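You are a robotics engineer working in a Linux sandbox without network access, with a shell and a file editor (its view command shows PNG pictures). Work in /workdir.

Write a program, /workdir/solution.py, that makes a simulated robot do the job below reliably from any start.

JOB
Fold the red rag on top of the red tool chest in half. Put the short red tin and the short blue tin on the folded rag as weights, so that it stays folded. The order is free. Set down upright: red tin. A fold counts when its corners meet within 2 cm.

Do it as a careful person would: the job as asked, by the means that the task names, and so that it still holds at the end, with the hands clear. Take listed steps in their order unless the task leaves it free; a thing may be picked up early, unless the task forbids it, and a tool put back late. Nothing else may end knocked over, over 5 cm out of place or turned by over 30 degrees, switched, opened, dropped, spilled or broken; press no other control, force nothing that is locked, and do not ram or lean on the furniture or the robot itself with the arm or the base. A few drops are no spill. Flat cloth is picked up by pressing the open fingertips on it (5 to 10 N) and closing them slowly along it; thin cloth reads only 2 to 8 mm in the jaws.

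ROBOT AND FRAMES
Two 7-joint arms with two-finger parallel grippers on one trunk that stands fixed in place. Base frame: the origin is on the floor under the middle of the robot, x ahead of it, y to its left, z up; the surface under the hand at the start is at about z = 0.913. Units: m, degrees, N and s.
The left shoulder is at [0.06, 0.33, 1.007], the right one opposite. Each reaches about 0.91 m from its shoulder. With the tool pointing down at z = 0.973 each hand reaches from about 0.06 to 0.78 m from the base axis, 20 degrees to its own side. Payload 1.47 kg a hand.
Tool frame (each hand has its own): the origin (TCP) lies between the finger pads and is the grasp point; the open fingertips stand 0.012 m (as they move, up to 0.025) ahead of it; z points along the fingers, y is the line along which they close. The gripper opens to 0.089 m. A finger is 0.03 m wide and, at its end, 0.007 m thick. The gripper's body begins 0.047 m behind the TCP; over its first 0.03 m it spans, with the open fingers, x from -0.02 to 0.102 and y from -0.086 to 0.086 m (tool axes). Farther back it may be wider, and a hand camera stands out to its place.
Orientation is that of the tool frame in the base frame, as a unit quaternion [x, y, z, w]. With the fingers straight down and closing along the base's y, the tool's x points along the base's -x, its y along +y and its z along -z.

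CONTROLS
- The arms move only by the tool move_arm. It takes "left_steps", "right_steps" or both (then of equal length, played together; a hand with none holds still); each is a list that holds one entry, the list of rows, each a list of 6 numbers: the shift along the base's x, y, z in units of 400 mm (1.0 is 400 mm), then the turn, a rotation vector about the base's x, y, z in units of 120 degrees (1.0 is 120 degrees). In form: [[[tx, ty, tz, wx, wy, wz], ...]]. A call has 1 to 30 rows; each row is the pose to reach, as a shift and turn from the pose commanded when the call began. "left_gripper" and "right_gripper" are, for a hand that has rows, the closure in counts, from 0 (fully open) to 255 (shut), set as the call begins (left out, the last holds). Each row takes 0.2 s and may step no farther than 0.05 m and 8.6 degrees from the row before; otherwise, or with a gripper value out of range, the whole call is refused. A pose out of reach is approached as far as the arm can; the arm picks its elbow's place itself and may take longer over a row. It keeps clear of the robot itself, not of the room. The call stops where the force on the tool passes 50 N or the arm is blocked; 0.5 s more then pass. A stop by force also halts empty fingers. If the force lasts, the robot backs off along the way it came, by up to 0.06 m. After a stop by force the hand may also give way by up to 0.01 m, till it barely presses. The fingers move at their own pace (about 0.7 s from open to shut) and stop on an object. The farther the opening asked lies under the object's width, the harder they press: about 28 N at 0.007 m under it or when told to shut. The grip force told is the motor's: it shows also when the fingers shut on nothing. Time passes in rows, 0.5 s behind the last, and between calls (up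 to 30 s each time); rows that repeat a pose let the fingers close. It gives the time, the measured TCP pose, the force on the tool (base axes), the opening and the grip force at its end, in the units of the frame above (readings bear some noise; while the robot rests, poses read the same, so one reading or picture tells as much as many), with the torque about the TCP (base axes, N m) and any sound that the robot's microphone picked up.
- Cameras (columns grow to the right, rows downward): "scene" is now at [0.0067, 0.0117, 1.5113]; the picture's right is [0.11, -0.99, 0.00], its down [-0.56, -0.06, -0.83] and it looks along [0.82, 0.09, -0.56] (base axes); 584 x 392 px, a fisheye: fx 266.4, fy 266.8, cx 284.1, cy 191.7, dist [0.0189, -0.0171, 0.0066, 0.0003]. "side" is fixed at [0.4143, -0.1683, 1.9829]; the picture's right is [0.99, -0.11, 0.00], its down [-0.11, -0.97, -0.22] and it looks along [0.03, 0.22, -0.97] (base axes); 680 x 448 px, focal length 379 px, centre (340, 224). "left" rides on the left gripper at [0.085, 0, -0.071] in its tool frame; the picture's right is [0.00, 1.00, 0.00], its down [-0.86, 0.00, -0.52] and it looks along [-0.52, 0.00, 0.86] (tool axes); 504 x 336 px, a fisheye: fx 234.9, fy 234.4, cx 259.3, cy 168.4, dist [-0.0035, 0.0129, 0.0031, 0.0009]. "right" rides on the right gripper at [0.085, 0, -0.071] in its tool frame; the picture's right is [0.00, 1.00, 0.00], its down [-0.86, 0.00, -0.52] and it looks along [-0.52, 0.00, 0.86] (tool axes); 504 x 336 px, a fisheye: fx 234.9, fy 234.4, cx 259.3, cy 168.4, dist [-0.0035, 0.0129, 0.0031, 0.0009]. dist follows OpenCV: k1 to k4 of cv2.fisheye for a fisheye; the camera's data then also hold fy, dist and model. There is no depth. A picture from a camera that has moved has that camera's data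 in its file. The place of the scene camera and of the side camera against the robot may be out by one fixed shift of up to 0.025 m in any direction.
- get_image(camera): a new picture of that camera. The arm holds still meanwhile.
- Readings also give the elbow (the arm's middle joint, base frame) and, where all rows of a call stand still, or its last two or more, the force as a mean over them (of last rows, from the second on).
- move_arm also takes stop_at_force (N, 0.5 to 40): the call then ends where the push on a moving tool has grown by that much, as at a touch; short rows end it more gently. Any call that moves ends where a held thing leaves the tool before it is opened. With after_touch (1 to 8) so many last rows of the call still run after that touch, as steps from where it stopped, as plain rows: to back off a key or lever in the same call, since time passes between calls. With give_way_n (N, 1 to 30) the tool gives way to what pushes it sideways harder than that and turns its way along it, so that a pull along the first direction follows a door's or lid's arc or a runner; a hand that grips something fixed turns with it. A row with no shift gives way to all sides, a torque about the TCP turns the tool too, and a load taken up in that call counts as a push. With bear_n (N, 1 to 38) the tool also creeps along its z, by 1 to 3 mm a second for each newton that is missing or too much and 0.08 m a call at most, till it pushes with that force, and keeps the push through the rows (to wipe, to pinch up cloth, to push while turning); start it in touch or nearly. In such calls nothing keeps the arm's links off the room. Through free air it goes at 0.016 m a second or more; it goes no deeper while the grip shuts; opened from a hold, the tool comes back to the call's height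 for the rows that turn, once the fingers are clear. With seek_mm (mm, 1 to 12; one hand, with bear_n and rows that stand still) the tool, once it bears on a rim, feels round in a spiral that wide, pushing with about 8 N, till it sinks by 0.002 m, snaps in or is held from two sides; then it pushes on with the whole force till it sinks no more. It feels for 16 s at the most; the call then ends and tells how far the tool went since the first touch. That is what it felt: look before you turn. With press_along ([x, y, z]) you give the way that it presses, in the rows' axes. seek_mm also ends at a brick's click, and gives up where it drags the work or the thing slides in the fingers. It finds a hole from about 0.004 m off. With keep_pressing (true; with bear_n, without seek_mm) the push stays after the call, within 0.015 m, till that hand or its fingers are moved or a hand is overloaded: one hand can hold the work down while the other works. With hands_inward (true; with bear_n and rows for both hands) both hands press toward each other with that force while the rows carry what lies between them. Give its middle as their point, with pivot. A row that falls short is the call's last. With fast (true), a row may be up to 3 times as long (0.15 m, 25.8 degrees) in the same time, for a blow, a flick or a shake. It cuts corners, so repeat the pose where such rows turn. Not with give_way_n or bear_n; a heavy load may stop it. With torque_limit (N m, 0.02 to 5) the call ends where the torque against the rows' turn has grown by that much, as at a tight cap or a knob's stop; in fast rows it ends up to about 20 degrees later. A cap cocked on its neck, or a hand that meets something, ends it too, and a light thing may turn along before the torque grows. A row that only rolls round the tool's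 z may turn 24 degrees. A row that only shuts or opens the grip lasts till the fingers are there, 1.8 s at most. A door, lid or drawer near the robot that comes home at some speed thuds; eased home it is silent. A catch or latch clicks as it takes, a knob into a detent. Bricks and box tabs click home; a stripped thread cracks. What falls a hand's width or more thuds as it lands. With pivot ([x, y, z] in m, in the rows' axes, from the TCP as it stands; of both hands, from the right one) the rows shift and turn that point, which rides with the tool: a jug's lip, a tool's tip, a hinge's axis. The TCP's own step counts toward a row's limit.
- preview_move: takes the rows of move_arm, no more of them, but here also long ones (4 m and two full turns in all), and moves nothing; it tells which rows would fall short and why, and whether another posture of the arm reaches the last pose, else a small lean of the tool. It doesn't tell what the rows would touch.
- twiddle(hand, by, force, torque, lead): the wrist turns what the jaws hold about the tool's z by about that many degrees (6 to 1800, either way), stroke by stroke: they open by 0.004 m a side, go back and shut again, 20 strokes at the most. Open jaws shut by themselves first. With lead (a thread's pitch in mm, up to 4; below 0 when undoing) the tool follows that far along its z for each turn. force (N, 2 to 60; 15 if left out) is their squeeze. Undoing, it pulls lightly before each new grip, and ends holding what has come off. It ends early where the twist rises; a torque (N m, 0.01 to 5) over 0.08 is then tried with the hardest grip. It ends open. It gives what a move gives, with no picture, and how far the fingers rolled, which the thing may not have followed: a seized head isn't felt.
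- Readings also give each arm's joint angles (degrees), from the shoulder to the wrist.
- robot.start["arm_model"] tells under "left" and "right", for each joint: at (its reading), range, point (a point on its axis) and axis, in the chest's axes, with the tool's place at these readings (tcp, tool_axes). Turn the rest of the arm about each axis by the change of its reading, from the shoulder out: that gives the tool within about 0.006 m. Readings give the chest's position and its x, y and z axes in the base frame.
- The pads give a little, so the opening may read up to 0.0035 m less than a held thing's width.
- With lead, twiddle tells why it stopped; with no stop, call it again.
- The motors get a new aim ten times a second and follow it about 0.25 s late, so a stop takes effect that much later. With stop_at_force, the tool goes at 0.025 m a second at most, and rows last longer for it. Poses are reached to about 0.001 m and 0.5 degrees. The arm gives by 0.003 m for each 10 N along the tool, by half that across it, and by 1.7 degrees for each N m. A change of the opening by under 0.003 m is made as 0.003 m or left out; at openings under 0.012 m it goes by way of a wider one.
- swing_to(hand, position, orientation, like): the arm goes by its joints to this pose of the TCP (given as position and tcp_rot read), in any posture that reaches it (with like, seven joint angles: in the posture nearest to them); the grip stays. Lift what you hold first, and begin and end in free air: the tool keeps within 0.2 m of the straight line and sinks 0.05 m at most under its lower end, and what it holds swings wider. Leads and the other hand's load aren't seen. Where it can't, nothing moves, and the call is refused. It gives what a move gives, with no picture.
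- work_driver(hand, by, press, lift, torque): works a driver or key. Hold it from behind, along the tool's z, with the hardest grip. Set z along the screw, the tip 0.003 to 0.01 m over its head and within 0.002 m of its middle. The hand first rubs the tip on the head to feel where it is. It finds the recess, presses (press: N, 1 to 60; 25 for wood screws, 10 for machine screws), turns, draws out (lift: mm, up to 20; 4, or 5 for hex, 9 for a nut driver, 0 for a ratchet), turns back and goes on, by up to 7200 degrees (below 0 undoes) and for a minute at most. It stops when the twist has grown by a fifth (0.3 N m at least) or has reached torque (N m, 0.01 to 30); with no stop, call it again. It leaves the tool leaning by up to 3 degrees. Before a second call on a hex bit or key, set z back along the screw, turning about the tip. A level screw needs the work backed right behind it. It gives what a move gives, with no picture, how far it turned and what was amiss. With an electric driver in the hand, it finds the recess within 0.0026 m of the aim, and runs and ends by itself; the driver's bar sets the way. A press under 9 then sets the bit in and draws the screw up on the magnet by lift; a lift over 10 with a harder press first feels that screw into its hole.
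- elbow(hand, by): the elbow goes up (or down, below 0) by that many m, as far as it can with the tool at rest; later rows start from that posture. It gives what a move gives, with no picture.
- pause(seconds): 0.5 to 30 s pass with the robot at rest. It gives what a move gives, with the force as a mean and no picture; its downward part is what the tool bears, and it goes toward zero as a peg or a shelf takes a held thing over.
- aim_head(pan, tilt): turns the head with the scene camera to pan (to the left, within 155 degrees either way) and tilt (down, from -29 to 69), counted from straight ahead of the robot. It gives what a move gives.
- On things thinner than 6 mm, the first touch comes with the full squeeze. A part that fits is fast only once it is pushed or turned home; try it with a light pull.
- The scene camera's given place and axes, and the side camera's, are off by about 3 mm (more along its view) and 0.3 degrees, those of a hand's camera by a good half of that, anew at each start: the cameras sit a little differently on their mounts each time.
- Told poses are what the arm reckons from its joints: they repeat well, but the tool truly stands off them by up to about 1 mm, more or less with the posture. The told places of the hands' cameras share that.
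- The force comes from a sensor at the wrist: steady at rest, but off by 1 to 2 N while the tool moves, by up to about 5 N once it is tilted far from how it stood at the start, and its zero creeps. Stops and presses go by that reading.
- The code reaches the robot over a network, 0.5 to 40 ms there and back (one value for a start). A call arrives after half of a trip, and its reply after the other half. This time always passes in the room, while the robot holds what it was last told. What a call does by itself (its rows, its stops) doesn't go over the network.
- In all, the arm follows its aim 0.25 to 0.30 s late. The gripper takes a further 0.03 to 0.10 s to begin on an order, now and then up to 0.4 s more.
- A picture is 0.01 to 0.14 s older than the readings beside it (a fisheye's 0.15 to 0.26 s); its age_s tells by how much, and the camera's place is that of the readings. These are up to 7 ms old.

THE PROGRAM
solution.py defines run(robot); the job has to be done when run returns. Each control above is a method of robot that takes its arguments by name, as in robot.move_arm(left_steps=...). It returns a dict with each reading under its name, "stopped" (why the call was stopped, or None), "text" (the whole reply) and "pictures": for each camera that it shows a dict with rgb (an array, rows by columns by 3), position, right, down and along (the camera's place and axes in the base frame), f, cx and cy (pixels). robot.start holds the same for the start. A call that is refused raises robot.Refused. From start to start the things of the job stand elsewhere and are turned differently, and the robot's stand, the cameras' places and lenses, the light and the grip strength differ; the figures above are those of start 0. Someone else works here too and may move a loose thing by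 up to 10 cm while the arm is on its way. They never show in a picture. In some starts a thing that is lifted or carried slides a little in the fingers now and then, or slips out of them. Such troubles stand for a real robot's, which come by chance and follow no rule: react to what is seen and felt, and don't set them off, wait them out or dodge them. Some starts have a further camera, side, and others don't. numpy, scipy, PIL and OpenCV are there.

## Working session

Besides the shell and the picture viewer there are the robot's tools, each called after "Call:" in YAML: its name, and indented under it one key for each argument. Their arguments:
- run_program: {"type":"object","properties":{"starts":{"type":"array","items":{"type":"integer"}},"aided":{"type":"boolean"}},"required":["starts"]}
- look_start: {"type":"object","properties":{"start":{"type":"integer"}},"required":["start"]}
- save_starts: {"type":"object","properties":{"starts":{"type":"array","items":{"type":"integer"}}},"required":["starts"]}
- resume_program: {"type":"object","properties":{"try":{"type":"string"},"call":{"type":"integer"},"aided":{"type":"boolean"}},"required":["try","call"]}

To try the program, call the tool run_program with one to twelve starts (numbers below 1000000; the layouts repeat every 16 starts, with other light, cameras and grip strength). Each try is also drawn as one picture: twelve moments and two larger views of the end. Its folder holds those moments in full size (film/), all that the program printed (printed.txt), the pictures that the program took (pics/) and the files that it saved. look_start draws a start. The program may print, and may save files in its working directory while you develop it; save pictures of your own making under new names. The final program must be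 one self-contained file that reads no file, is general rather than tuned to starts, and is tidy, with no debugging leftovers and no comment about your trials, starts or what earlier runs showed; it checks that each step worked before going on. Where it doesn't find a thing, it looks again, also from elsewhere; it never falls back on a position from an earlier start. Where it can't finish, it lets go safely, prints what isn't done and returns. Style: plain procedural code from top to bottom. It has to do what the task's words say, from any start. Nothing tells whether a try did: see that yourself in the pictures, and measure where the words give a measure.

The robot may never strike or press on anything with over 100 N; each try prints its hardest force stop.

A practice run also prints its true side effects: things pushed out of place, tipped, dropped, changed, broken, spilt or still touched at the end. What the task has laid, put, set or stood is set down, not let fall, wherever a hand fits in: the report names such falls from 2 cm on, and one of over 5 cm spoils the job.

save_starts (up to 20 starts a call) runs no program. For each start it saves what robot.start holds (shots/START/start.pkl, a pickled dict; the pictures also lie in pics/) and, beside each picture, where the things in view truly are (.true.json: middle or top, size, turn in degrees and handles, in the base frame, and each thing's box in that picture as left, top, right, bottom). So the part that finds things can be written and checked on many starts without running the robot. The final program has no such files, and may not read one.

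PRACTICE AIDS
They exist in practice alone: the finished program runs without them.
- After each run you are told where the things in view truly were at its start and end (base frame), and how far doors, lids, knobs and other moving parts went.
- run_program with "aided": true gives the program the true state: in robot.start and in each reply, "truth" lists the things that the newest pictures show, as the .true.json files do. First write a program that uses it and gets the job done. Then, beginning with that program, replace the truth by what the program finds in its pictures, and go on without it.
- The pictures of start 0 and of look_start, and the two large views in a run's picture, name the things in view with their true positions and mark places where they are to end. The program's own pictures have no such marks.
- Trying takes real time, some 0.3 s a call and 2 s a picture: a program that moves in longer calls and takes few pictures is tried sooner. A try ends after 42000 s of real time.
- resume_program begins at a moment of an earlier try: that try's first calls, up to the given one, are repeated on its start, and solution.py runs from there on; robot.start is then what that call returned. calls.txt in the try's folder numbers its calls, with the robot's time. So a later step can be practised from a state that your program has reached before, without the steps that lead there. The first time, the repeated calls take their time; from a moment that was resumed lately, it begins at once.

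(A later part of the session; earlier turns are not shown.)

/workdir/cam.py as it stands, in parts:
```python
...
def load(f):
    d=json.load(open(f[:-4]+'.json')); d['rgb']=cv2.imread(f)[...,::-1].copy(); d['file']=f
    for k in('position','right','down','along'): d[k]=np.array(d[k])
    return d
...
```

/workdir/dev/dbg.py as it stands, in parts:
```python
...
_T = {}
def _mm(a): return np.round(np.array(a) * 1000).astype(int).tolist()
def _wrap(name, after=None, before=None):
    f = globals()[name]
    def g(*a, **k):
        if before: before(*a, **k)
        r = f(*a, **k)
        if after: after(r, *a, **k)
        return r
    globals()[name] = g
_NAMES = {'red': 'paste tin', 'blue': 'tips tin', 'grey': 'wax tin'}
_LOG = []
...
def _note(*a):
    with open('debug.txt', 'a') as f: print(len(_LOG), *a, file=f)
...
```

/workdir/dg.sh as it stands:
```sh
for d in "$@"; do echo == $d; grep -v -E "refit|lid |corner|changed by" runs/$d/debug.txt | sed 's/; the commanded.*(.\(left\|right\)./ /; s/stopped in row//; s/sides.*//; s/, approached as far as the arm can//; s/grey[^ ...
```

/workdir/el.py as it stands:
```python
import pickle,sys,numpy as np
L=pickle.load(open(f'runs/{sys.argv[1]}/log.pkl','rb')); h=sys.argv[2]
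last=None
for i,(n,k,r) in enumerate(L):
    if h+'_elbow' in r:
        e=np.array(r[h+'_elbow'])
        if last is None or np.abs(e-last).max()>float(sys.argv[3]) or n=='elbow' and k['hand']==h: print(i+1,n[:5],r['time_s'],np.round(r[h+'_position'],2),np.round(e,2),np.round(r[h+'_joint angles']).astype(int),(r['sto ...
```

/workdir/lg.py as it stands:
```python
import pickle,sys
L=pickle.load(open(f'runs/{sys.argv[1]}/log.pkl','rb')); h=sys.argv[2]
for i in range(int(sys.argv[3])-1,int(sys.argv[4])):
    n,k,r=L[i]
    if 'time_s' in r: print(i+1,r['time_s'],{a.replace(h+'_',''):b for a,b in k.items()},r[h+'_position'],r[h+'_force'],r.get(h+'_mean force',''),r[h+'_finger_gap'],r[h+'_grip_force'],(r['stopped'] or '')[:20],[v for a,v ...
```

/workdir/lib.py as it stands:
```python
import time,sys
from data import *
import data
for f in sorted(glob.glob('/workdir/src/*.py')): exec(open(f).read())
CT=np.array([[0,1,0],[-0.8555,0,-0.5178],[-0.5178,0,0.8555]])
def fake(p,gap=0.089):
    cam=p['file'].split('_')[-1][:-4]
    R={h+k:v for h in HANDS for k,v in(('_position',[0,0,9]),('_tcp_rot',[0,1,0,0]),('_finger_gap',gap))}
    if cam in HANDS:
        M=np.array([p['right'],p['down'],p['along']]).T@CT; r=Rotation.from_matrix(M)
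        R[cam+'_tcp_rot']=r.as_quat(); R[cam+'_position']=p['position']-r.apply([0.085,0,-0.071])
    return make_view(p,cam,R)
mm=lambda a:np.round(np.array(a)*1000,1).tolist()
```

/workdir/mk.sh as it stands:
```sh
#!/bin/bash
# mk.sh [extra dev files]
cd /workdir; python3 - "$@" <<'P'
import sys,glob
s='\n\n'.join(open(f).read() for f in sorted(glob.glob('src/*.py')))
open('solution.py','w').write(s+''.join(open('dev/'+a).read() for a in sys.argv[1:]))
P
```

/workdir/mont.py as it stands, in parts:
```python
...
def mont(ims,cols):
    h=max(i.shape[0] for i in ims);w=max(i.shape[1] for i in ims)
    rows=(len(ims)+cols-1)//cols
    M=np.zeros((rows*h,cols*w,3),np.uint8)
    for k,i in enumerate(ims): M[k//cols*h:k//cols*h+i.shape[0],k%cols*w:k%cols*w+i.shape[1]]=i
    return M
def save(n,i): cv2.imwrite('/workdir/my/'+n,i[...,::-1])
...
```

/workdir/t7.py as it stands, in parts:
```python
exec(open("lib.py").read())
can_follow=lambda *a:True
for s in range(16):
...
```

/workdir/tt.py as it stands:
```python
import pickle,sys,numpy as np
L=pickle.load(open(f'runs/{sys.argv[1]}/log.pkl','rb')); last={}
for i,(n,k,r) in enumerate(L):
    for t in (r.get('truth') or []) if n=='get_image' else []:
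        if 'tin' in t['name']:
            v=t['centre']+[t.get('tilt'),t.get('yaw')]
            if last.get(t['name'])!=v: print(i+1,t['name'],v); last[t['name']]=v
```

```bash
cd /workdir && sed -i 's/^can_follow=lambda \*a:True/can_follow=lambda *a:True; pose_of=lambda job,h:PARKED[h].copy()/' t7.py && python3 t7.py
```

```text
0 blue l yaw 119>121 lean -20>-20 m0.038 lift 47.0 | red l yaw 94>97 lean -10>-10 m0.039 lift 47.0 3
1 red l yaw 141>138 lean -25>-25 m0.037 lift 47.0 | blue l yaw 348>313 lean 25>25 m0.037 lift 47.0 3
2 red l yaw 132>131 lean -20>-20 m0.038 lift 47.0 | blue l yaw 105>107 lean -5>-5 m0.039 lift 47.0 5
3 blue l yaw 117>116 lean -25>-25 m0.027 lift 74.2 | red l yaw 23>210 lean 10>10 m0.037 lift 44.0 | red l yaw 30>60 lean 25>-65 m0.035 lift 60.2 5
4 red l yaw 137>135 lean -15>-15 m0.038 lift 47.0 | blue l yaw 9>251 lean 25>25 m0.035 lift 47.0 3
5 blue l yaw 134>129 lean -10>-10 m0.039 lift 47.0 | red l yaw 61>64 lean 0>0 m0.040 lift 47.0 5
no wax tin
6 blue l yaw 114>115 lean -15>-15 m0.038 lift 47.0 | red l yaw 79>81 lean -5>-5 m0.039 lift 47.0 3
7 red l yaw 134>138 lean -25>-25 m0.037 lift 47.0 | blue l yaw 332>313 lean 20>20 m0.038 lift 47.0 5
8 blue l yaw 147>149 lean -10>-10 m0.039 lift 47.0 | red l yaw 67>64 lean 0>0 m0.040 lift 47.0 5
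9 red r yaw 9>5 lean 10>10 m0.039 lift 47.0 | blue l yaw 152>143 lean -10>-10 m0.039 lift 47.0 5
10 blue l yaw 10>13 lean 10>10 m0.039 lift 47.0 | red l yaw 67>69 lean 0>0 m0.040 lift 47.0 5
no wax tin
11 red r yaw 9>5 lean 5>5 m0.039 lift 47.0 | blue l yaw 114>113 lean -10>-10 m0.039 lift 47.0 2
12 red r yaw -98>-95 lean -10>-10 m0.039 lift 47.0 | blue l yaw 114>113 lean -10>-10 m0.039 lift 47.0 3
13 red l yaw 131>131 lean -20>-20 m0.038 lift 47.0 | blue l yaw 104>107 lean -5>-5 m0.039 lift 47.0 3
14 blue l yaw 132>129 lean -10>-10 m0.039 lift 47.0 | red l yaw 60>64 lean 0>0 m0.040 lift 47.0 3
15 red l yaw 138>135 lean -15>-15 m0.038 lift 47.0 | blue l yaw 322>321 lean 15>15 m0.038 lift 47.0 2
```

```bash
cd /workdir && cat >> dev/dbg.py <<'E'
_wrap('unwind', lambda r, job, hand: _LOG[-1][0] == 'swing_to' and _LOG[-1][1]['hand'] == hand and _note('swung', hand, job.now[hand + '_joint angles'], _LOG[-1][2]['stopped']))
E
./mk.sh dbg.py && sed -n 168,175p runs/021_start227/calls.txt | cut -c1-150
```

```text
168 358.2 s move_arm
169 362.4 s move_arm
170 366.6 s move_arm
171 371.1 s move_arm
172 372.6 s move_arm
173 375.2 s move_arm
174 377.8 s move_arm
175 379.2 s move_arm
```

Call:
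resume_program:
  try: "021_start227"
  call: 173
  aided: true

```text
start 227: the program ran to its end; ended at 408 s after 19 calls; force stops 0; side effects: none; picture: runs/023_start227/film.png
truly, at the start (base frame, m): shop rag middle [0.519, -0.101, 0.914], its own corners [[0.615, 0.099, 0.914], [0.33, -0.002, 0.914], [0.426, -0.291, 0.914], [0.711, -0.19, 0.914]], 100% lying open; mechanic's chest top top [0.52, 0.05, 0.913], turned -90.0 degrees; paste tin middle [0.677, 0.201, 0.948], turned 113.0 degrees; tips tin middle [0.69, 0.131, 0.938], turned 175.0 degrees; mechanic chest wrenches drawer middle [0.446, 0.05, 0.836], slid to 0.0 (shut 0.0, open 0.344); wax tin middle [0.613, 0.33, 0.943], turned 180.0 degrees; tee hex key middle [0.71, -0.075, 1.398], turned -90.0 degrees; tee hex key middle [0.71, -0.24, 1.395], turned -90.0 degrees; tee hex key middle [0.71, 0.255, 1.404], turned -90.0 degrees; tee hex key middle [0.71, 0.09, 1.401], turned -90.0 degrees
truly, at the end (base frame, m): shop rag middle [0.605, -0.061, 0.915], its own corners [[0.632, 0.109, 0.914], [0.638, 0.104, 0.927], [0.71, -0.187, 0.923], [0.704, -0.186, 0.914]], 54% lying open; mechanic's chest top top [0.52, 0.05, 0.913], turned -90.0 degrees; paste tin middle [0.599, -0.02, 0.95], turned 135.0 degrees; tips tin middle [0.624, -0.113, 0.94], turned 177.0 degrees; wax tin middle [0.613, 0.33, 0.943], turned 180.0 degrees; tip twelve drawer middle [0.629, -0.67, 1.157], slid to 0.0 (shut 0.0, open 0.144); tip twenty drawer middle [0.629, -0.67, 1.229], slid to 0.0 (shut 0.0, open 0.144); tip five drawer middle [0.629, -0.67, 1.085], slid to 0.0 (shut 0.0, open 0.144)
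truly, parts that move: mechanic chest wrenches drawer slides from 0 (shut) to 344 (open) mm: 0 at the start, 0 to 0 on the way, 0 at the end; mechanic chest sockets drawer slides from 0 (shut) to 344 (open) mm: 0 at the start, 0 to 0 on the way, 0 at the end; mechanic chest drills drawer slides from 0 (shut) to 344 (open) mm: 0 at the start, 0 to 0 on the way, 0 at the end; tip twelve drawer slides from 0 (shut) to 144 (open) mm: 0 at the start, 0 to 0 on the way, 0 at the end; tip twenty drawer slides from 0 (shut) to 144 (open) mm: 0 at the start, 0 to 0 on the way, 0 at the end; tip five drawer slides from 0 (shut) to 144 (open) mm: 0 at the start, 0 to 0 on the way, 0 at the end; mechanic chest files drawer slides from 0 (shut) to 344 (open) mm: 0 at the start, 0 to 0 on the way, 0 at the end; mechanic chest clamps drawer slides from 0 (shut) to 344 (open) mm: 0 at the start, 0 to 0 on the way, 0 at the end
Done: the rag is folded and both tins stand on it.
```

```bash
cd /workdir && N=20 sh dg.sh 023_start227; python3 el.py 023_start227 right 0.001
```

```text
== 023_start227
5 swung right [0.1, -35.6, -3.8, 114.7, -2.1, 100.7, -148.4] None
18 survey red 0.68 [2, 0] blue 0.63 [2, 0]  
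19 end fold L[5, -6, 13] R[6, -2, 9] top 0.927
3 move_ 380.3 [ 0.42 -0.2   1.12] [ 0.08 -0.35  1.3 ] [-126   10  152   99   -8  101  -16] 
4 move_ 384.5 [ 0.33 -0.36  1.17] [ 0.02 -0.54  1.21] [-108   55  146  111  -30  115 -108] 
5 swing 388.4 [ 0.33 -0.36  1.17] [-0.07 -0.33  1.28] [   0  -36   -4  115   -2  101 -148] 
6 move_ 391.6 [ 0.41 -0.02  1.1 ] [ 0.1 -0.3  1.3] [  22   -1   19   95    0   86 -155] 
9 move_ 394.1 [ 0.57 -0.03  1.09] [ 0.14 -0.28  1.29] [  20    9   16   92  -14   62 -144] 
12 move_ 396.7 [ 0.57 -0.19  1.09] [ 0.09 -0.32  1.3 ] [  12   -4    8  106  -12   61 -144] 
15 move_ 399.2 [ 0.41 -0.2   1.1 ] [ 0.01 -0.34  1.3 ] [  14  -20    4  114    2   85 -157] 
18 move_ 406.1 [ 0.33 -0.36  1.17] [-0.07 -0.34  1.28] [   1  -36   -4  114   -3  101 -148] 
19 move_ 407.7 [ 0.33 -0.36  1.17] [-0.07 -0.34  1.28] [   1  -35   -4  114   -3  101 -148] 
```

```bash
cd /workdir && cat > dev/e9.py <<'E'

_ft, _ftin, _le = find_top, find_tins, lid_evidence
_C = {'top': 0, 'tins': 0}
def find_top(views):
    r = _ft(views); _C['top'] += 1
    _note('top', len(views), r and (np.round(r.centre, 3).tolist(), r.yaw, round(float(r.score), 2)))
    return None if _C['top'] < 7 else r
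def find_tins(views, top):
    r = _ftin(views, top); _C['tins'] += 1
    _note('tins', *[f"{n}{'~' * t.lying} {t.score:.2f} {_mm(t.centre[:2] - (_T[_NAMES[n]]['centre'][:2] if _NAMES[n] in _T else 0))}" for n, t in r.items()])
    if _C['tins'] < 3: r.pop('blue', None)
    return r
def lid_evidence(view, tin):
    if not tin.lying: _C['stood'] = 1
    return _le(view, tin) * (1 if 'stood' in _C else -1)
E
./mk.sh dbg.py e9.py
```

```text
(no output)
```

Call:
run_program:
  starts: [307,308,311]
  aided: true

```text
start 307: the program ran to its end; ended at 665 s after 312 calls; force stops 0; side effects: none; picture: runs/024_start307/film.png
truly, at the start (base frame, m): shop rag middle [0.519, -0.101, 0.914], its own corners [[0.615, 0.099, 0.914], [0.33, -0.002, 0.914], [0.426, -0.291, 0.914], [0.711, -0.19, 0.914]], 100% lying open; mechanic's chest top top [0.52, 0.05, 0.913], turned -90.0 degrees; paste tin middle [0.677, 0.201, 0.948], turned 113.0 degrees; tips tin middle [0.69, 0.131, 0.938], turned 175.0 degrees; wax tin middle [0.613, 0.33, 0.943], turned 180.0 degrees; mechanic chest wrenches drawer middle [0.446, 0.05, 0.836], slid to 0.0 (shut 0.0, open 0.344); tee hex key middle [0.71, -0.24, 1.395], turned -90.0 degrees; tee hex key middle [0.71, -0.075, 1.398], turned -90.0 degrees; tee hex key middle [0.71, 0.255, 1.404], turned -90.0 degrees
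truly, at the end (base frame, m): shop rag middle [0.6, -0.068, 0.915], its own corners [[0.622, 0.103, 0.914], [0.615, 0.096, 0.924], [0.71, -0.188, 0.924], [0.705, -0.189, 0.914]], 53% lying open; mechanic's chest top top [0.52, 0.05, 0.913], turned -90.0 degrees; paste tin middle [0.593, -0.009, 0.95], turned 72.0 degrees; tips tin middle [0.614, -0.113, 0.94], turned 175.0 degrees; wax tin middle [0.613, 0.33, 0.943], turned 180.0 degrees; tip twelve drawer middle [0.629, -0.67, 1.157], slid to 0.0 (shut 0.0, open 0.144); tip twenty drawer middle [0.629, -0.67, 1.229], slid to 0.0 (shut 0.0, open 0.144); tip five drawer middle [0.629, -0.67, 1.085], slid to 0.0 (shut 0.0, open 0.144)
truly, parts that move: mechanic chest wrenches drawer slides from 0 (shut) to 344 (open) mm: 0 at the start, 0 to 0 on the way, 0 at the end; tip twelve drawer slides from 0 (shut) to 144 (open) mm: 0 at the start, 0 to 0 on the way, 0 at the end; tip twenty drawer slides from 0 (shut) to 144 (open) mm: 0 at the start, 0 to 0 on the way, 0 at the end; tip five drawer slides from 0 (shut) to 144 (open) mm: 0 at the start, 0 to 0 on the way, 0 at the end; mechanic chest sockets drawer slides from 0 (shut) to 344 (open) mm: 0 at the start, 0 to 0 on the way, 0 at the end; mechanic chest drills drawer slides from 0 (shut) to 344 (open) mm: 0 at the start, 0 to 0 on the way, 0 at the end; mechanic chest files drawer slides from 0 (shut) to 344 (open) mm: 0 at the start, 0 to 0 on the way, 0 at the end; mechanic chest clamps drawer slides from 0 (shut) to 344 (open) mm: 0 at the start, 0 to 0 on the way, 0 at the end
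Setback: a move was stopped: stopped in row 9 (left hand): the held thing left the tool; the commanded pose is now the measured one
Setback: a move was stopped: stopped in row 22 (left hand): the held thing left the tool; the commanded pose is now the measured one
Done: the rag is folded and both tins stand on it.

start 308: the program ran to its end; ended at 247 s after 141 calls; force stops 0; side effects: none; picture: runs/024_start308/film.png
truly, at the start (base frame, m): shop rag middle [0.569, -0.001, 0.914], its own corners [[0.665, 0.199, 0.914], [0.38, 0.098, 0.914], [0.476, -0.191, 0.914], [0.761, -0.089, 0.914]], 100% lying open; mechanic's chest top top [0.57, 0.15, 0.913], turned -90.0 degrees; paste tin middle [0.561, 0.349, 0.948], turned -77.0 degrees; tips tin middle [0.772, 0.252, 0.938], turned 144.0 degrees; mechanic chest wrenches drawer middle [0.496, 0.15, 0.836], slid to 0.0 (shut 0.0, open 0.344); wax tin middle [0.648, 0.43, 0.943], turned 180.0 degrees; tee hex key middle [0.76, 0.19, 1.401], turned -90.0 degrees
truly, at the end (base frame, m): shop rag middle [0.65, 0.033, 0.915], its own corners [[0.678, 0.203, 0.914], [0.678, 0.199, 0.925], [0.761, -0.09, 0.922], [0.752, -0.092, 0.914]], 53% lying open; mechanic's chest top top [0.57, 0.15, 0.913], turned -90.0 degrees; paste tin middle [0.665, -0.008, 0.95], turned -78.0 degrees; tips tin middle [0.642, 0.075, 0.94], turned 58.0 degrees; wax tin middle [0.648, 0.43, 0.943], turned 180.0 degrees; tip twelve drawer middle [0.679, -0.57, 1.157], slid to 0.0 (shut 0.0, open 0.144); tip twenty drawer middle [0.679, -0.57, 1.229], slid to 0.0 (shut 0.0, open 0.144); tip five drawer middle [0.679, -0.57, 1.085], slid to 0.0 (shut 0.0, open 0.144); shroud five drawer middle [0.679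, -0.57, 1.301], slid to 0.0 (shut 0.0, open 0.144); mechanic chest wrenches drawer middle [0.496, 0.15, 0.836], slid to 0.0 (shut 0.0, open 0.344)
truly, parts that move: mechanic chest wrenches drawer slides from 0 (shut) to 344 (open) mm: 0 at the start, 0 to 0 on the way, 0 at the end; tip twelve drawer slides from 0 (shut) to 144 (open) mm: 0 at the start, 0 to 0 on the way, 0 at the end; tip twenty drawer slides from 0 (shut) to 144 (open) mm: 0 at the start, 0 to 0 on the way, 0 at the end; tip five drawer slides from 0 (shut) to 144 (open) mm: 0 at the start, 0 to 0 on the way, 0 at the end; shroud five drawer slides from 0 (shut) to 144 (open) mm: 0 at the start, 0 to 0 on the way, 0 at the end; mechanic chest sockets drawer slides from 0 (shut) to 344 (open) mm: 0 at the start, 0 to 0 on the way, 0 at the end; mechanic chest drills drawer slides from 0 (shut) to 344 (open) mm: 0 at the start, 0 to 0 on the way, 0 at the end; mechanic chest files drawer slides from 0 (shut) to 344 (open) mm: 0 at the start, 0 to 0 on the way, 0 at the end
Done: the rag is folded and both tins stand on it.

start 311: the program ran to its end; ended at 499 s after 294 calls; force stops 0; side effects: none; picture: runs/024_start311/film.png
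truly, at the start (base frame, m): shop rag middle [0.569, -0.101, 0.914], its own corners [[0.665, 0.099, 0.914], [0.38, -0.002, 0.914], [0.476, -0.291, 0.914], [0.761, -0.19, 0.914]], 100% lying open; mechanic's chest top top [0.57, 0.05, 0.913], turned -90.0 degrees; paste tin middle [0.584, 0.32, 0.948], turned -125.0 degrees; tips tin middle [0.754, 0.176, 0.938], turned -124.0 degrees; mechanic chest wrenches drawer middle [0.496, 0.05, 0.836], slid to 0.0 (shut 0.0, open 0.344)
truly, at the end (base frame, m): shop rag middle [0.653, -0.065, 0.915], its own corners [[0.683, 0.103, 0.914], [0.678, 0.096, 0.923], [0.76, -0.19, 0.922], [0.752, -0.191, 0.914]], 53% lying open; mechanic's chest top top [0.57, 0.05, 0.913], turned -90.0 degrees; paste tin middle [0.64, -0.019, 0.95], turned -127.0 degrees; tips tin middle [0.662, -0.112, 0.94], turned -112.0 degrees; wax tin middle [0.694, 0.33, 0.943], turned 180.0 degrees
truly, parts that move: mechanic chest wrenches drawer slides from 0 (shut) to 344 (open) mm: 0 at the start, 0 to 0 on the way, 0 at the end; mechanic chest sockets drawer slides from 0 (shut) to 344 (open) mm: 0 at the start, 0 to 0 on the way, 0 at the end; mechanic chest drills drawer slides from 0 (shut) to 344 (open) mm: 0 at the start, 0 to 0 on the way, 0 at the end; mechanic chest files drawer slides from 0 (shut) to 344 (open) mm: 0 at the start, 0 to 0 on the way, 0 at the end; tip five drawer slides from 0 (shut) to 144 (open) mm: 0 at the start, 0 to 0 on the way, 0 at the end; mechanic chest clamps drawer slides from 0 (shut) to 344 (open) mm: 0 at the start, 0 to 0 on the way, 0 at the end
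Setback: the blue tin is not in the fingers
Setback: a move was stopped: stopped in row 6 (left hand): the held thing left the tool; the commanded pose is now the measured one
Setback: a move was stopped: stopped in row 5 (left hand): the held thing left the tool; the commanded pose is now the measured one
Setback: a move was stopped: stopped in row 13 (left hand): the held thing left the tool; the commanded pose is now the measured one
Setback: a move was stopped: stopped in row 9 (left hand): the held thing left the tool; the commanded pose is now the measured one
Setback: a move was stopped: stopped in row 5 (left hand): the held thing left the tool; the commanded pose is now the measured one
Done: the rag is folded and both tins stand on it.
```

```bash
cd /workdir && N=60 sh dg.sh 024_start307 024_start308 024_start311; grep "lid " runs/024_start307/debug.txt; python3 tt.py 024_start311
```

```text
== 024_start307
2 top 2 ([0.517, 0.047, 0.913], np.float64(0.0), 0.55)
6 top 2 ([0.517, 0.05, 0.913], np.float64(0.0), 0.61)
7 top 1 ([0.526, 0.05, 0.913], np.float64(0.0), 0.44)
11 top 2 ([0.517, 0.05, 0.913], np.float64(0.0), 0.63)
12 top 1 ([0.529, 0.05, 0.913], np.float64(0.0), 0.44)
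16 top 2 ([0.517, 0.05, 0.913], np.float64(0.0), 0.59)
17 top 1 ([0.526, 0.053, 0.913], np.float64(0.0), 0.45)
19 swung left [0.1, -35.3, -3.7, 114.4, -2.2, 100.9, -148.5] None
20 swung right [0.3, -35.5, -3.8, 114.6, -2.4, 100.7, -148.4] None
32 tins  blue 0.47 [0, 1] red~ 0.63 [2, 2]
45 tins blue 0.50 [-1, 1]  red~ 0.65 [0, 1]
58 tins  blue 0.51 [-1, 0] red~ 0.63 [0, 0]
59 survey  blue 0.51 [-1, 0] red~ 0.63 [0, 0] 
75 folded False fold L[-9, -5, 10] R[5, 0, 10] top 0.926
88 tins  blue 0.46 [0, 1] red~ 0.62 [3, 2]
89 survey  blue 0.46 [0, 1] red~ 0.62 [3, 2] 
102 transfer blue left [0.689, 0.134, 0.955, 117.511, -20.0] [0.614, -0.111, 0.959, 116.368, -20.0] merit 0.029 lift 74
124 tins blue 0.62 [1, 0]  red~ 0.66 [2, 2]
125 survey blue 0.62 [1, 0]  red~ 0.66 [2, 2] 
138 swung left [0.2, -35.4, -3.8, 114.4, -2.2, 100.8, -148.2] None
139 transfer red left [0.661, 0.195, 0.954, 22.5, 25.0] [0.591, -0.017, 0.971, 61.153, -65.0] merit 0.035 lift 61
145 stop  9 (left hand): the held thing left the tool , [0.6369, 0.1846, 0.9987], [0.2, -0.1, 0.3], 0.056)
162 tins blue 0.62 [1, 0]  red~ 0.65 [2, 2]
163 survey blue 0.62 [1, 0]  red~ 0.65 [2, 2] 
179 transfer red left [0.638, 0.185, 0.95, 202.5, -65.0] [0.589, -0.021, 0.978, 251.13, 25.0] merit 0.035 lift 72
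193 swung left [0.0, -35.3, -3.7, 114.4, -2.1, 100.9, -148.4] None
205 tins red 0.59 [0, 1]  blue 0.54 [0, 0]
206 survey red 0.59 [0, 1]  blue 0.54 [0, 0] 
219 transfer red left [0.585, -0.015, 0.967, 111.285, -65.0] [0.496, 0.196, 0.954, 130.0, 25.0] merit 0.034 lift 44
225 stop  22 (left hand): the held thing left the tool , [0.4971, 0.1962, 1.0002], [1.0, 0.5, 1.5], 0.056)
242 tins blue 0.61 [1, 0]  red~ 0.52 [1, 1]
243 survey blue 0.61 [1, 0]  red~ 0.52 [1, 1] 
270 swung left [0.2, -35.4, -3.6, 114.4, -2.4, 100.9, -148.3] None
271 transfer red left [0.505, 0.201, 0.95, 132.5, -65.0] [0.58, -0.012, 0.978, 11.849, 25.0] merit 0.033 lift 72
294 tins blue 0.56 [1, 0] red 0.55 [0, 1] 
295 survey blue 0.56 [1, 0] red 0.55 [0, 1]  
311 swung right [0.1, -35.3, -3.7, 114.5, -2.1, 100.9, -148.3] None
312 end fold L[-9, -5, 10] R[5, 0, 10] top 0.926
== 024_start308
2 top 2 ([0.565, 0.149, 0.913], np.float64(0.0), 0.5)
6 top 2 ([0.565, 0.149, 0.913], np.float64(0.0), 0.54)
7 top 1 ([0.562, 0.146, 0.913], np.float64(0.0), 0.44)
11 top 2 ([0.565, 0.149, 0.913], np.float64(0.0), 0.57)
12 top 1 ([0.562, 0.143, 0.913], np.float64(0.0), 0.45)
16 top 2 ([0.565, 0.146, 0.913], np.float64(0.0), 0.48)
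17 top 1 ([0.565, 0.146, 0.913], np.float64(0.0), 0.43)
19 swung left [0.4, -35.3, -3.8, 114.4, -2.3, 101.0, -148.0] None
31 tins red 0.62 [-2, -2]  blue 0.48 [-5, -1]
44 tins red 0.63 [0, -3]  blue 0.47 [-1, -2]
57 tins red 0.68 [2, 1] blue 0.58 [2, 0] 
58 survey red 0.68 [2, 1] blue 0.58 [2, 0]  
74 folded False fold L[-1, -4, 11] R[9, 0, 8] top 0.927
87 tins red 0.61 [-3, -3]  blue 0.47 [-5, -1]
88 survey red 0.61 [-3, -3]  blue 0.47 [-5, -1] 
90 transfer red left [0.557, 0.348, 0.975, 116.84, -20.0] [0.665, -0.009, 0.979, 115.624, -20.0] merit 0.038 lift 48
112 tins red 0.59 [-4, 0]  blue 0.47 [-5, -1]
113 survey red 0.59 [-4, 0]  blue 0.47 [-5, -1] 
114 transfer blue left [0.764, 0.25, 0.954, 8.584, 25.0] [0.64, 0.083, 0.958, 281.649, 25.0] merit 0.035 lift 48
127 swung left [0.3, -35.3, -3.9, 114.4, -2.2, 101.0, -148.4] None
139 tins blue 0.65 [-4, 0] red 0.57 [-4, 1] 
140 survey blue 0.65 [-4, 0] red 0.57 [-4, 1]  
141 end fold L[-1, -4, 11] R[9, 0, 8] top 0.926
== 024_start311
2 top 2 ([0.565, 0.05, 0.913], np.float64(0.0), 0.53)
6 top 2 ([0.565, 0.047, 0.913], np.float64(0.0), 0.63)
7 top 1 ([0.553, 0.044, 0.913], np.float64(0.0), 0.45)
11 top 2 ([0.565, 0.047, 0.913], np.float64(0.0), 0.64)
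12 top 1 ([0.553, 0.044, 0.913], np.float64(0.0), 0.48)
16 top 2 ([0.565, 0.047, 0.913], np.float64(0.0), 0.58)
17 top 1 ([0.553, 0.044, 0.913], np.float64(0.0), 0.47)
19 swung left [0.2, -35.4, -3.9, 114.5, -2.2, 100.8, -148.5] None
20 swung right [0.2, -35.4, -3.7, 114.5, -2.3, 100.8, -148.1] None
32 tins red 0.62 [-2, -2] blue 0.61 [-2, -1] 
45 tins blue 0.66 [-3, -2] red 0.59 [-1, -4] 
58 tins blue 0.63 [0, -1] red 0.62 [1, -1] 
59 survey blue 0.63 [0, -1] red 0.62 [1, -1]  
75 folded False fold L[-5, -5, 10] R[8, -1, 8] top 0.926
88 tins red 0.63 [-2, -2] blue 0.61 [-1, -1] 
89 survey red 0.63 [-2, -2] blue 0.61 [-1, -1]  
91 transfer blue left [0.749, 0.174, 0.954, 2.344, 25.0] [0.662, -0.11, 0.958, -21.098, 25.0] merit 0.037 lift 48
113 tins red 0.63 [-2, -2] blue 0.63 [-2, -2] 
114 survey red 0.63 [-2, -2] blue 0.63 [-2, -2]  
116 transfer red left [0.58, 0.321, 0.974, 123.683, -30.0] [0.663, -0.108, 0.978, 118.887, -30.0] merit 0.037 lift 48
122 stop  6 (left hand): the held thing left the tool , [0.588, 0.2788, 1.0188], [0.0, 0.5, 0.2], 0.056)
139 tins blue 0.63 [-2, -2] red 0.62 [-3, -2] 
140 survey blue 0.63 [-2, -2] red 0.62 [-3, -2]  
142 transfer red left [0.573, 0.322, 0.974, 303.776, 30.0] [0.663, -0.108, 0.978, 298.879, 30.0] merit 0.037 lift 48
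149 stop  5 (left hand): the held thing left the tool , [0.5785, 0.2952, 1.0187], [0.4, 0.5, -0.1], 0.056)
167 tins blue 0.63 [-2, -2] red 0.63 [-2, -2] 
168 survey blue 0.63 [-2, -2] red 0.63 [-2, -2]  
170 transfer blue left [0.693, 0.235, 0.954, 46.674, 25.0] [0.661, -0.11, 0.958, -21.136, 25.0] merit 0.037 lift 48
176 stop  13 (left hand): the held thing left the tool , [0.6778, 0.0729, 1.0014], [0.2, 0.1, -0.1], 0.0461)
193 tins red 0.62 [-2, -2] blue 0.52 [-1, 0] 
194 survey red 0.62 [-2, -2] blue 0.52 [-1, 0]  
196 transfer blue left [0.694, 0.097, 0.954, 124.681, -25.0] [0.66, -0.111, 0.958, 128.594, -25.0] merit 0.037 lift 48
218 tins blue 0.65 [0, 0] red 0.63 [-2, -2] 
219 survey blue 0.65 [0, 0] red 0.63 [-2, -2]  
220 transfer red left [0.575, 0.318, 0.975, 113.444, -15.0] [0.64, -0.019, 0.979, 113.887, -15.0] merit 0.038 lift 48
226 stop  9 (left hand): the held thing left the tool , [0.5937, 0.2197, 1.0193], [0.2, 0.8, -0.5], 0.0557)
243 tins blue 0.65 [-1, 0] red 0.63 [-2, -2] 
244 survey blue 0.65 [-1, 0] red 0.63 [-2, -2]  
245 transfer red left [0.593, 0.272, 0.975, 118.583, -15.0] [0.64, -0.02, 0.979, 113.807, -15.0] merit 0.038 lift 48
251 stop  5 (left hand): the held thing left the tool , [0.5961, 0.2467, 1.019], [0.2, 0.7, -0.2], 0.0557)
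268 tins blue 0.65 [-1, 1] red 0.62 [-3, -1] 
269 survey blue 0.65 [-1, 1] red 0.62 [-3, -1]  
270 transfer red left [0.589, 0.271, 0.975, 148.494, -15.0] [0.639, -0.02, 0.979, 143.844, -15.0] merit 0.038 lift 48
292 tins red 0.59 [-2, 0] blue 0.57 [0, 0] 
293 survey red 0.59 [-2, 0] blue 0.57 [0, 0]  
294 end fold L[-6, -6, 9] R[8, -1, 8] top 0.926
92 lid [-0.92 -0.38  0.  ] 0.000
95 lid [-0.88 -0.48  0.  ] -0.026
99 lid [-0.93 -0.36  0.  ] 0.000
128 lid [-0.92 -0.38  0.  ] 0.000
131 lid [-0.92 -0.4   0.  ] -0.034
135 lid [-0.93 -0.36  0.  ] 0.000
166 lid [-0.92 -0.4   0.  ] 0.000
169 lid [-0.92 -0.4   0.  ] -0.031
173 lid [-0.92 -0.4   0.  ] 0.000
176 lid [-0.91 -0.42  0.  ] 0.000
209 lid [0. 0. 1.] 0.000
212 lid [0. 0. 1.] -0.005
216 lid [0. 0. 1.] -0.082
246 lid [-0.68  0.74  0.  ] 0.000
249 lid [-0.64  0.77  0.  ] 0.000
252 lid [-0.66  0.75  0.  ] -0.006
255 lid [-0.68  0.74  0.  ] 0.000
258 lid [-0.69  0.72  0.  ] 0.000
261 lid [-0.66  0.75  0.  ] 0.007
264 lid [-0.66  0.75  0.  ] 0.003
267 lid [-0.66  0.75  0.  ] 0.000
298 lid [0. 0. 1.] 0.007
301 lid [0. 0. 1.] -0.013
305 lid [0. 0. 1.] 0.032
308 lid [0. 0. 1.] 0.003
1 paste tin [0.584, 0.32, 0.948, 0, -125.0]
1 tips tin [0.754, 0.176, 0.938, 0, -124.0]
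22 wax tin [0.694, 0.33, 0.943, 0, 180.0]
103 tips tin [0.698, 0.239, 0.938, 0, -122.0]
129 paste tin [0.578, 0.321, 0.948, 0, -123.0]
157 paste tin [0.578, 0.318, 0.948, 0, -117.0]
183 tips tin [0.697, 0.095, 0.94, 4, -112.0]
208 tips tin [0.662, -0.112, 0.94, 0, -112.0]
233 paste tin [0.596, 0.272, 0.948, 0, -124.0]
258 paste tin [0.594, 0.271, 0.948, 0, -122.0]
282 paste tin [0.64, -0.019, 0.95, 0, -127.0]
```

```bash
cd /workdir && python3 tt.py 024_start307; python3 - <<'E'
import pickle,glob,numpy as np
for run in sorted(glob.glob('runs/0[12][0-9]_*/log.pkl')):
    if not run[5:8] in ('011','019','021','024'): continue
    L=pickle.load(open(run,'rb')); out=[]; hold=None
    for i,(n,k,r) in enumerate(L):
        if n!='move_arm': continue
        for h in ('left','right'):
            if k.get(h+'_gripper') in (95,123) and hold is None:
                hold=(h,r['time_s'],r[h+'_grip_force'])
        if hold and r['stopped']:
            out.append(f"{'S' if 'left the tool' in r['stopped'] else 'ok'}{r['time_s']-hold[1]:.1f}/{hold[2]:.0f}N"); hold=None
    s=int(run.split('start')[1].split('/')[0]); print(run[5:8],s,s%16,*out)
E
```

```text
1 paste tin [0.677, 0.201, 0.948, 90, 113.0]
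1 tips tin [0.69, 0.131, 0.938, 0, 175.0]
1 wax tin [0.613, 0.33, 0.943, 0, 180.0]
114 tips tin [0.614, -0.113, 0.94, 0, 175.0]
152 paste tin [0.661, 0.194, 0.948, 90, 114.0]
195 paste tin [0.588, -0.023, 0.95, 180, -135.0]
232 paste tin [0.522, 0.181, 0.947, 90, -138.0]
284 paste tin [0.593, -0.009, 0.95, 0, 72.0]
011 0 0 ok8.6/28N ok9.0/28N
011 1 1 ok10.0/27N ok7.2/28N
011 3 3 S1.9/20N ok7.7/20N ok103.6/20N
011 9 9 ok8.1/28N ok5.7/28N
019 208 0 S2.6/28N ok10.7/28N ok9.3/28N
019 210 2 ok9.1/28N ok8.7/28N
019 211 3 ok9.2/28N ok12.4/28N S3.1/28N ok5.6/28N
019 213 5 ok11.9/28N ok8.5/29N
019 214 6 ok11.1/28N ok8.3/28N
019 215 7 ok11.0/28N ok8.7/28N
019 216 8 ok47.6/0N ok9.1/27N
019 218 10 ok11.9/28N ok57.6/0N
019 219 11 ok10.2/28N ok9.0/28N
019 220 12 ok10.4/20N ok10.0/20N
019 223 15 ok9.5/28N ok10.2/28N
021 211 3 S2.0/27N ok8.8/28N ok12.5/28N ok12.7/28N
021 227 3 S1.9/28N ok9.4/28N S6.8/28N ok12.9/28N
021 243 3 S3.2/24N ok8.5/25N S7.6/25N ok12.4/25N
021 259 3 S3.4/28N ok8.0/28N S4.2/28N ok12.9/28N
021 275 3 ok9.7/27N ok12.4/27N ok12.9/27N
021 291 3 S1.7/28N ok9.4/28N S1.8/28N S5.9/28N ok11.8/28N
024 307 3 ok9.5/28N S2.2/29N ok11.2/28N S4.7/28N ok12.4/28N
024 308 4 ok10.1/21N ok14.3/21N
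024 311 7 S43.2/0N S1.5/28N S3.1/28N ok8.2/28N S2.2/28N S1.4/27N ok9.5/28N
```

```bash
cd /workdir && grep -h Setback runs/*/printed.txt | cut -c1-70 | sed 's/row [0-9]*//' | sort | uniq -c | sort -rn; grep -l -E "no longer|not in the fingers" runs/*/printed.txt; python3 - <<'E'
import pickle,glob,numpy as np
for run in sorted(glob.glob('runs/*/log.pkl')):
    L=pickle.load(open(run,'rb')); last={}; grip={}
    for i,(n,k,r) in enumerate(L):
        for h in ('left','right'):
            if k.get(h+'_gripper')==95: grip['paste tin']=i
            if k.get(h+'_gripper')==123: grip['tips tin']=i
        for t in (r.get('truth') or []) if n=='get_image' else []:
            if 'tin' in t['name']:
                c=np.array(t['centre'])
                if t['name'] in last:
                    j,c0=last[t['name']]
                    if np.linalg.norm(c-c0)>.01 and grip.get(t['name'],-1)<j: print(run[5:-8],t['name'],j+1,i+1,c0,c)
                last[t['name']]=(i,c)
E
```

```text
     12 Setback: a move was stopped: left hand out of reach, approached as far
     11 Setback: a move was stopped: stopped in  (left hand): the held th
     10 Setback: a move was stopped: stopped in  (left hand): the held t
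      7 Setback: a move was stopped: stopped in  (left hand): the arm wa
      5 Setback: a move was stopped: stopped in  (left hand): the arm was
      4 Setback: the blue tin is not in the fingers
      3 Setback: the rag could not be found
      2 Setback: the rag is no longer where it was
      2 Setback: a move was stopped: right hand out of reach, approached as fa
      1 Setback: the red tin is not in the fingers
      1 Setback: the red tin is no longer where it was
      1 Setback: the blue tin is no longer where it was
      1 Setback: a corner of the rag was missed
runs/011_start3/printed.txt
runs/011_start9/printed.txt
runs/013_start13/printed.txt
runs/013_start4/printed.txt
runs/019_start216/printed.txt
runs/019_start218/printed.txt
runs/024_start311/printed.txt
011_start1 paste tin 92 97 [ 0.669 -0.128  0.95 ] [ 0.686 -0.128  0.95 ]
011_start9 paste tin 41 46 [0.444 0.193 0.948] [0.431 0.13  0.948]
```

```bash
cd /workdir && for r in 019_start216 019_start218; do cat runs/$r/printed.txt; N=12 sh dg.sh $r; python3 tt.py $r; done; python3 lg.py 024_start311 left 92 100
```

```text
Setback: the blue tin is not in the fingers
Done: the rag is folded and both tins stand on it.
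== 019_start216
15 survey red 0.67 [0, 0]  blue 0.53 [0, -1] 
42 survey red 0.66 [0, -1] blue 0.54 [0, 0]  
44 transfer blue left [0.663, 0.245, 0.955, 126.85, -15.0] [0.617, -0.061, 0.959, 129.879, -15.0] merit 0.038 lift 48
65 survey red 0.67 [0, 0]  blue 0.54 [0, -1] 
67 transfer red left [0.38, 0.285, 0.975, 116.757, -15.0] [0.617, -0.061, 0.979, 119.854, -15.0] merit 0.038 lift 48
88 survey red 0.58 [0, 0] blue 0.54 [-1, -1]  
89 transfer blue left [0.623, 0.313, 0.955, 83.22, 0.0] [0.593, 0.029, 0.959, 85.537, 0.0] merit 0.040 lift 48
110 survey blue 0.65 [2, 0]  red 0.52 [0, -1] 
111 end fold L[-7, -5, 10] R[1, 0, 11] top 0.926
1 paste tin [0.381, 0.284, 0.948, 0, -68.0]
1 tips tin [0.664, 0.244, 0.938, 0, 163.0]
1 wax tin [0.581, 0.38, 0.943, 0, 180.0]
54 tips tin [0.624, 0.314, 0.938, 0, 164.0]
77 paste tin [0.619, -0.061, 0.95, 0, -63.0]
99 tips tin [0.594, 0.03, 0.94, 0, 168.0]
Setback: the blue tin is not in the fingers
Done: the rag is folded and both tins stand on it.
== 019_start218
15 survey red 0.64 [-2, -1] blue 0.59 [-1, -2]  
42 survey red 0.62 [-1, -1] blue 0.58 [-1, -1]  
44 transfer red left [0.343, 0.391, 0.975, 106.853, -10.0] [0.617, -0.009, 0.979, 103.563, -10.0] merit 0.039 lift 48
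66 survey red 0.64 [-1, 0] blue 0.59 [-1, -1]  
67 transfer blue left [0.668, 0.271, 0.955, 339.424, 10.0] [0.593, 0.082, 0.959, 319.969, 10.0] merit 0.039 lift 48
90 survey red 0.64 [-1, 0] blue 0.59 [-1, 0]  
91 transfer blue left [0.692, 0.355, 0.955, 347.258, 15.0] [0.592, 0.082, 0.959, 319.975, 15.0] merit 0.038 lift 48
114 survey blue 0.70 [-1, -2] red 0.60 [0, -1]  
115 end fold L[-6, -5, 10] R[10, 0, 8] top 0.926
1 paste tin [0.345, 0.391, 0.948, 0, 58.0]
1 tips tin [0.671, 0.272, 0.938, 0, 41.0]
1 wax tin [0.48, 0.397, 0.943, 0, 180.0]
55 paste tin [0.616, -0.008, 0.95, 0, 48.0]
79 tips tin [0.695, 0.355, 0.938, 0, 46.0]
103 tips tin [0.598, 0.078, 0.94, 0, 20.0]
92 139.6 {'gripper': 26} [0.7496, 0.1743, 1.0382] [-0.1, 0.3, -0.1]  0.08 0.1  []
95 143.9 {'stop_at_force': 5} [0.746, 0.1746, 0.9554] [-0.1, 0.4, -0.3]  0.08 0.1  []
96 145.6 {'gripper': 123} [0.746, 0.1746, 0.9554] [-0.1, 0.4, -0.3] [-0.1, 0.41, -0.32] 0.0461 0.0  []
97 147.2 {'gripper': 37} [0.746, 0.1747, 0.9554] [-0.1, 0.5, -0.3] [-0.13, 0.4, -0.3] 0.076 0.0  []
98 148.6 {'right_gripper': 0} [0.746, 0.1747, 0.9554] [-0.1, 0.4, -0.4] [-0.14, 0.41, -0.29] 0.076 0.1  []
99 151.2 {} [0.7458, 0.1745, 1.0378] [0.0, 0.2, -0.5]  0.076 0.0  []
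100 152.8 {} [0.7457, 0.1747, 1.0374] [-0.1, 0.2, -0.5] [-0.05, 0.25, -0.49] 0.076 0.0  []
```

```bash
cd /workdir && for r in runs/021_* runs/024_start307; do echo $r; grep -E "lid |survey" $r/debug.txt | awk '{ if ($2=="survey") {printf "\n   "; n=0} else { if(!n++) {s=$0; sub(/^[0-9]* lid /,"",s); sub(/\].*/,"]",s); printf "%s ", s}; printf "%s ", $NF} }' | grep '\['; done
```

```text
runs/021_start211
   [-0.92 -0.38  0.  ] 0.005 -0.023 
   [-0.92 -0.38  0.  ] 0.015 -0.038 
   [-0.92 -0.38  0.  ] 0.001 -0.032 
   [-0.89 -0.46  0.  ] 0.042 0.000 0.003 0.001 -0.000 0.003 0.088 
   [0. 0. 1.] 0.199 
runs/021_start227
   [-0.92 -0.38  0.  ] 0.007 -0.023 
   [-0.93 -0.36  0.  ] 0.006 -0.008 
   [-0.93 -0.36  0.  ] 0.004 -0.020 
   [-0.97  0.26  0.  ] 0.000 -0.005 -0.000 0.000 0.001 0.064 0.061 
   [0. 0. 1.] 0.000 0.005 0.000 -0.006 
runs/021_start243
   [-0.92 -0.38  0.  ] 0.000 -0.021 
   [-0.92 -0.38  0.  ] 0.000 -0.038 
   [-0.92 -0.38  0.  ] 0.000 -0.036 
   [-0.95 -0.32  0.  ] 0.001 0.000 -0.000 0.000 0.000 0.009 0.074 
   [0. 0. 1.] 0.211 
runs/021_start259
   [-0.92 -0.38  0.  ] 0.000 -0.029 
   [-0.92 -0.38  0.  ] 0.000 -0.033 
   [-0.92 -0.38  0.  ] 0.000 -0.032 
   [-0.24  0.97  0.  ] 0.000 0.000 0.000 0.072 
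runs/021_start275
   [-0.92 -0.38  0.  ] 0.000 -0.031 
   [-0.93 -0.36  0.  ] 0.000 -0.037 
   [-0.87 -0.5   0.  ] 0.044 0.000 -0.003 0.001 0.000 0.003 0.084 
   [0. 0. 1.] 0.192 
runs/021_start291
   [-0.92 -0.38  0.  ] 0.004 -0.029 
   [-0.93 -0.36  0.  ] 0.010 -0.022 
   [-0.92 -0.38  0.  ] 0.009 -0.039 
   [-0.93 -0.36  0.  ] 0.010 -0.045 -0.000 
   [-0.24  0.97  0.  ] -0.021 -0.008 0.000 -0.003 -0.003 -0.000 0.000 -0.001 
   [0. 0. 1.] 0.074 
runs/024_start307
   [-0.92 -0.38  0.  ] 0.000 -0.026 0.000 
   [-0.92 -0.38  0.  ] 0.000 -0.034 0.000 
   [-0.92 -0.4   0.  ] 0.000 -0.031 0.000 0.000 
   [0. 0. 1.] 0.000 -0.005 -0.082 
   [-0.68  0.74  0.  ] 0.000 0.000 -0.006 0.000 0.000 0.007 0.003 0.000 
   [0. 0. 1.] 0.007 -0.013 0.032 0.003 
```

```bash
cd /workdir && ls runs/024_start307/pics | sed -n '1,400p' | tr '\n' ' ' | cut -c1-300; cat mont.py | head -20; grep -n get_image runs/024_start307/calls.txt | awk -F'[: ]' '{print NR":"$2}' | tr '\n' ' ' | cut -c300-
```

```text
000_left.json 000_left.png 000_right.json 000_right.png 000_scene.json 000_scene.png 000_side.json 000_side.png 001_left.json 001_left.png 002_right.json 002_right.png 005_left.json 005_left.png 006_right.json 006_right.png 007_scene.json 007_scene.png 010_left.json 010_left.png 011_right.json 011_r
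import pickle,cv2,numpy as np,sys
def mont(ims,cols):
    h=max(i.shape[0] for i in ims);w=max(i.shape[1] for i in ims)
    rows=(len(ims)+cols-1)//cols
    M=np.zeros((rows*h,cols*w,3),np.uint8)
    for k,i in enumerate(ims): M[k//cols*h:k//cols*h+i.shape[0],k%cols*w:k%cols*w+i.shape[1]]=i
    return M
def save(n,i): cv2.imwrite('/workdir/my/'+n,i[...,::-1])
if __name__=='__main__':
  for cam in ['left','scene','side']:
    ims=[]
    for s in range(16):
        d=pickle.load(open(f'shots/{s}/start.pkl','rb'))
        i=d['pictures'][cam]['rgb'].copy(); cv2.putText(i,str(s),(10,30),0,1,(255,255,0),2); ims.append(i)
    save(cam+'.png',mont(ims,4))
3:105 54:114 55:115 56:117 57:118 58:120 59:121 60:123 61:124 62:128 63:131 64:135 65:142 66:152 67:153 68:155 69:156 70:158 71:159 72:161 73:162 74:166 75:169 76:173 77:176 78:184 79:195 80:196 81:198 82:199 83:201 84:202 85:204 86:205 87:209 88:212 89:216 90:222 91:232 92:233 93:235 94:236 95:238 96:239 97:241 98:242 99:246 100:249 101:252 102:255 103:258 104:261 105:264 106:267 107:274 108:284 109:285 110:287 111:288 112:290 113:291 114:293 115:294 116:298 117:301 118:305 119:308 
```

```bash
cd /workdir && python3 - <<'E'
from mont import *
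import glob
ims=[]
for n in (95,209,212,216,252,261,298,301,305):
    f=glob.glob(f'runs/024_start307/pics/{n:03d}_*.png')[0]
    i=cv2.imread(f)[...,::-1][40:260,110:410]; i=cv2.resize(i,None,fx=1.6,fy=1.6,interpolation=cv2.INTER_CUBIC).copy(); cv2.putText(i,str(n),(10,30),0,1,(255,255,0),2); ims.append(i)
save('lid9.png',mont(ims,3))
E
```

```text
Traceback (most recent call last):
  File "<stdin>", line 5, in <module>
IndexError: list index out of range
```

View /workdir/my/lid9.png

```text
The path /workdir/my/lid9.png does not exist. Please provide a valid path.
```

```bash
cd /workdir && ls runs/024_start307/pics/*.png | wc -l; ls runs/024_start307/pics/*.png | tail -70 | xargs -n1 basename | tr '\n' ' '
```

```text
123
108_left.png 111_left.png 116_left.png 124_left.png 134_left.png 135_right.png 138_left.png 139_right.png 141_left.png 142_right.png 144_left.png 145_right.png 150_left.png 153_left.png 158_left.png 166_left.png 177_left.png 178_right.png 180_left.png 181_right.png 183_left.png 184_right.png 186_left.png 187_right.png 192_left.png 195_left.png 199_left.png 203_left.png 212_left.png 224_left.png 225_right.png 227_left.png 228_right.png 231_left.png 232_right.png 234_left.png 235_right.png 239_right.png 242_right.png 247_right.png 253_left.png 264_left.png 265_right.png 267_left.png 268_right.png 270_left.png 271_right.png 273_left.png 274_right.png 279_left.png 282_left.png 285_left.png 288_left.png 291_left.png 294_left.png 297_left.png 301_left.png 308_left.png 319_left.png 320_right.png 322_left.png 323_right.png 325_left.png 326_right.png 328_left.png 329_right.png 334_right.png 337_right.png 341_right.png 344_right.png 
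```

```bash
cd /workdir && python3 - <<'E'
from mont import *
import glob
ims=[]
for n in (111,239,242,247,285,294,334,337,341):
    f=glob.glob(f'runs/024_start307/pics/{n:03d}_*.png')[0]
    i=cv2.imread(f)[...,::-1][40:260,110:410]; i=cv2.resize(i,None,fx=1.6,fy=1.6,interpolation=cv2.INTER_CUBIC).copy(); cv2.putText(i,str(n),(10,30),0,1,(255,255,0),2); ims.append(i)
save('lid9.png',mont(ims,3))
E
```

```text
(no output)
```

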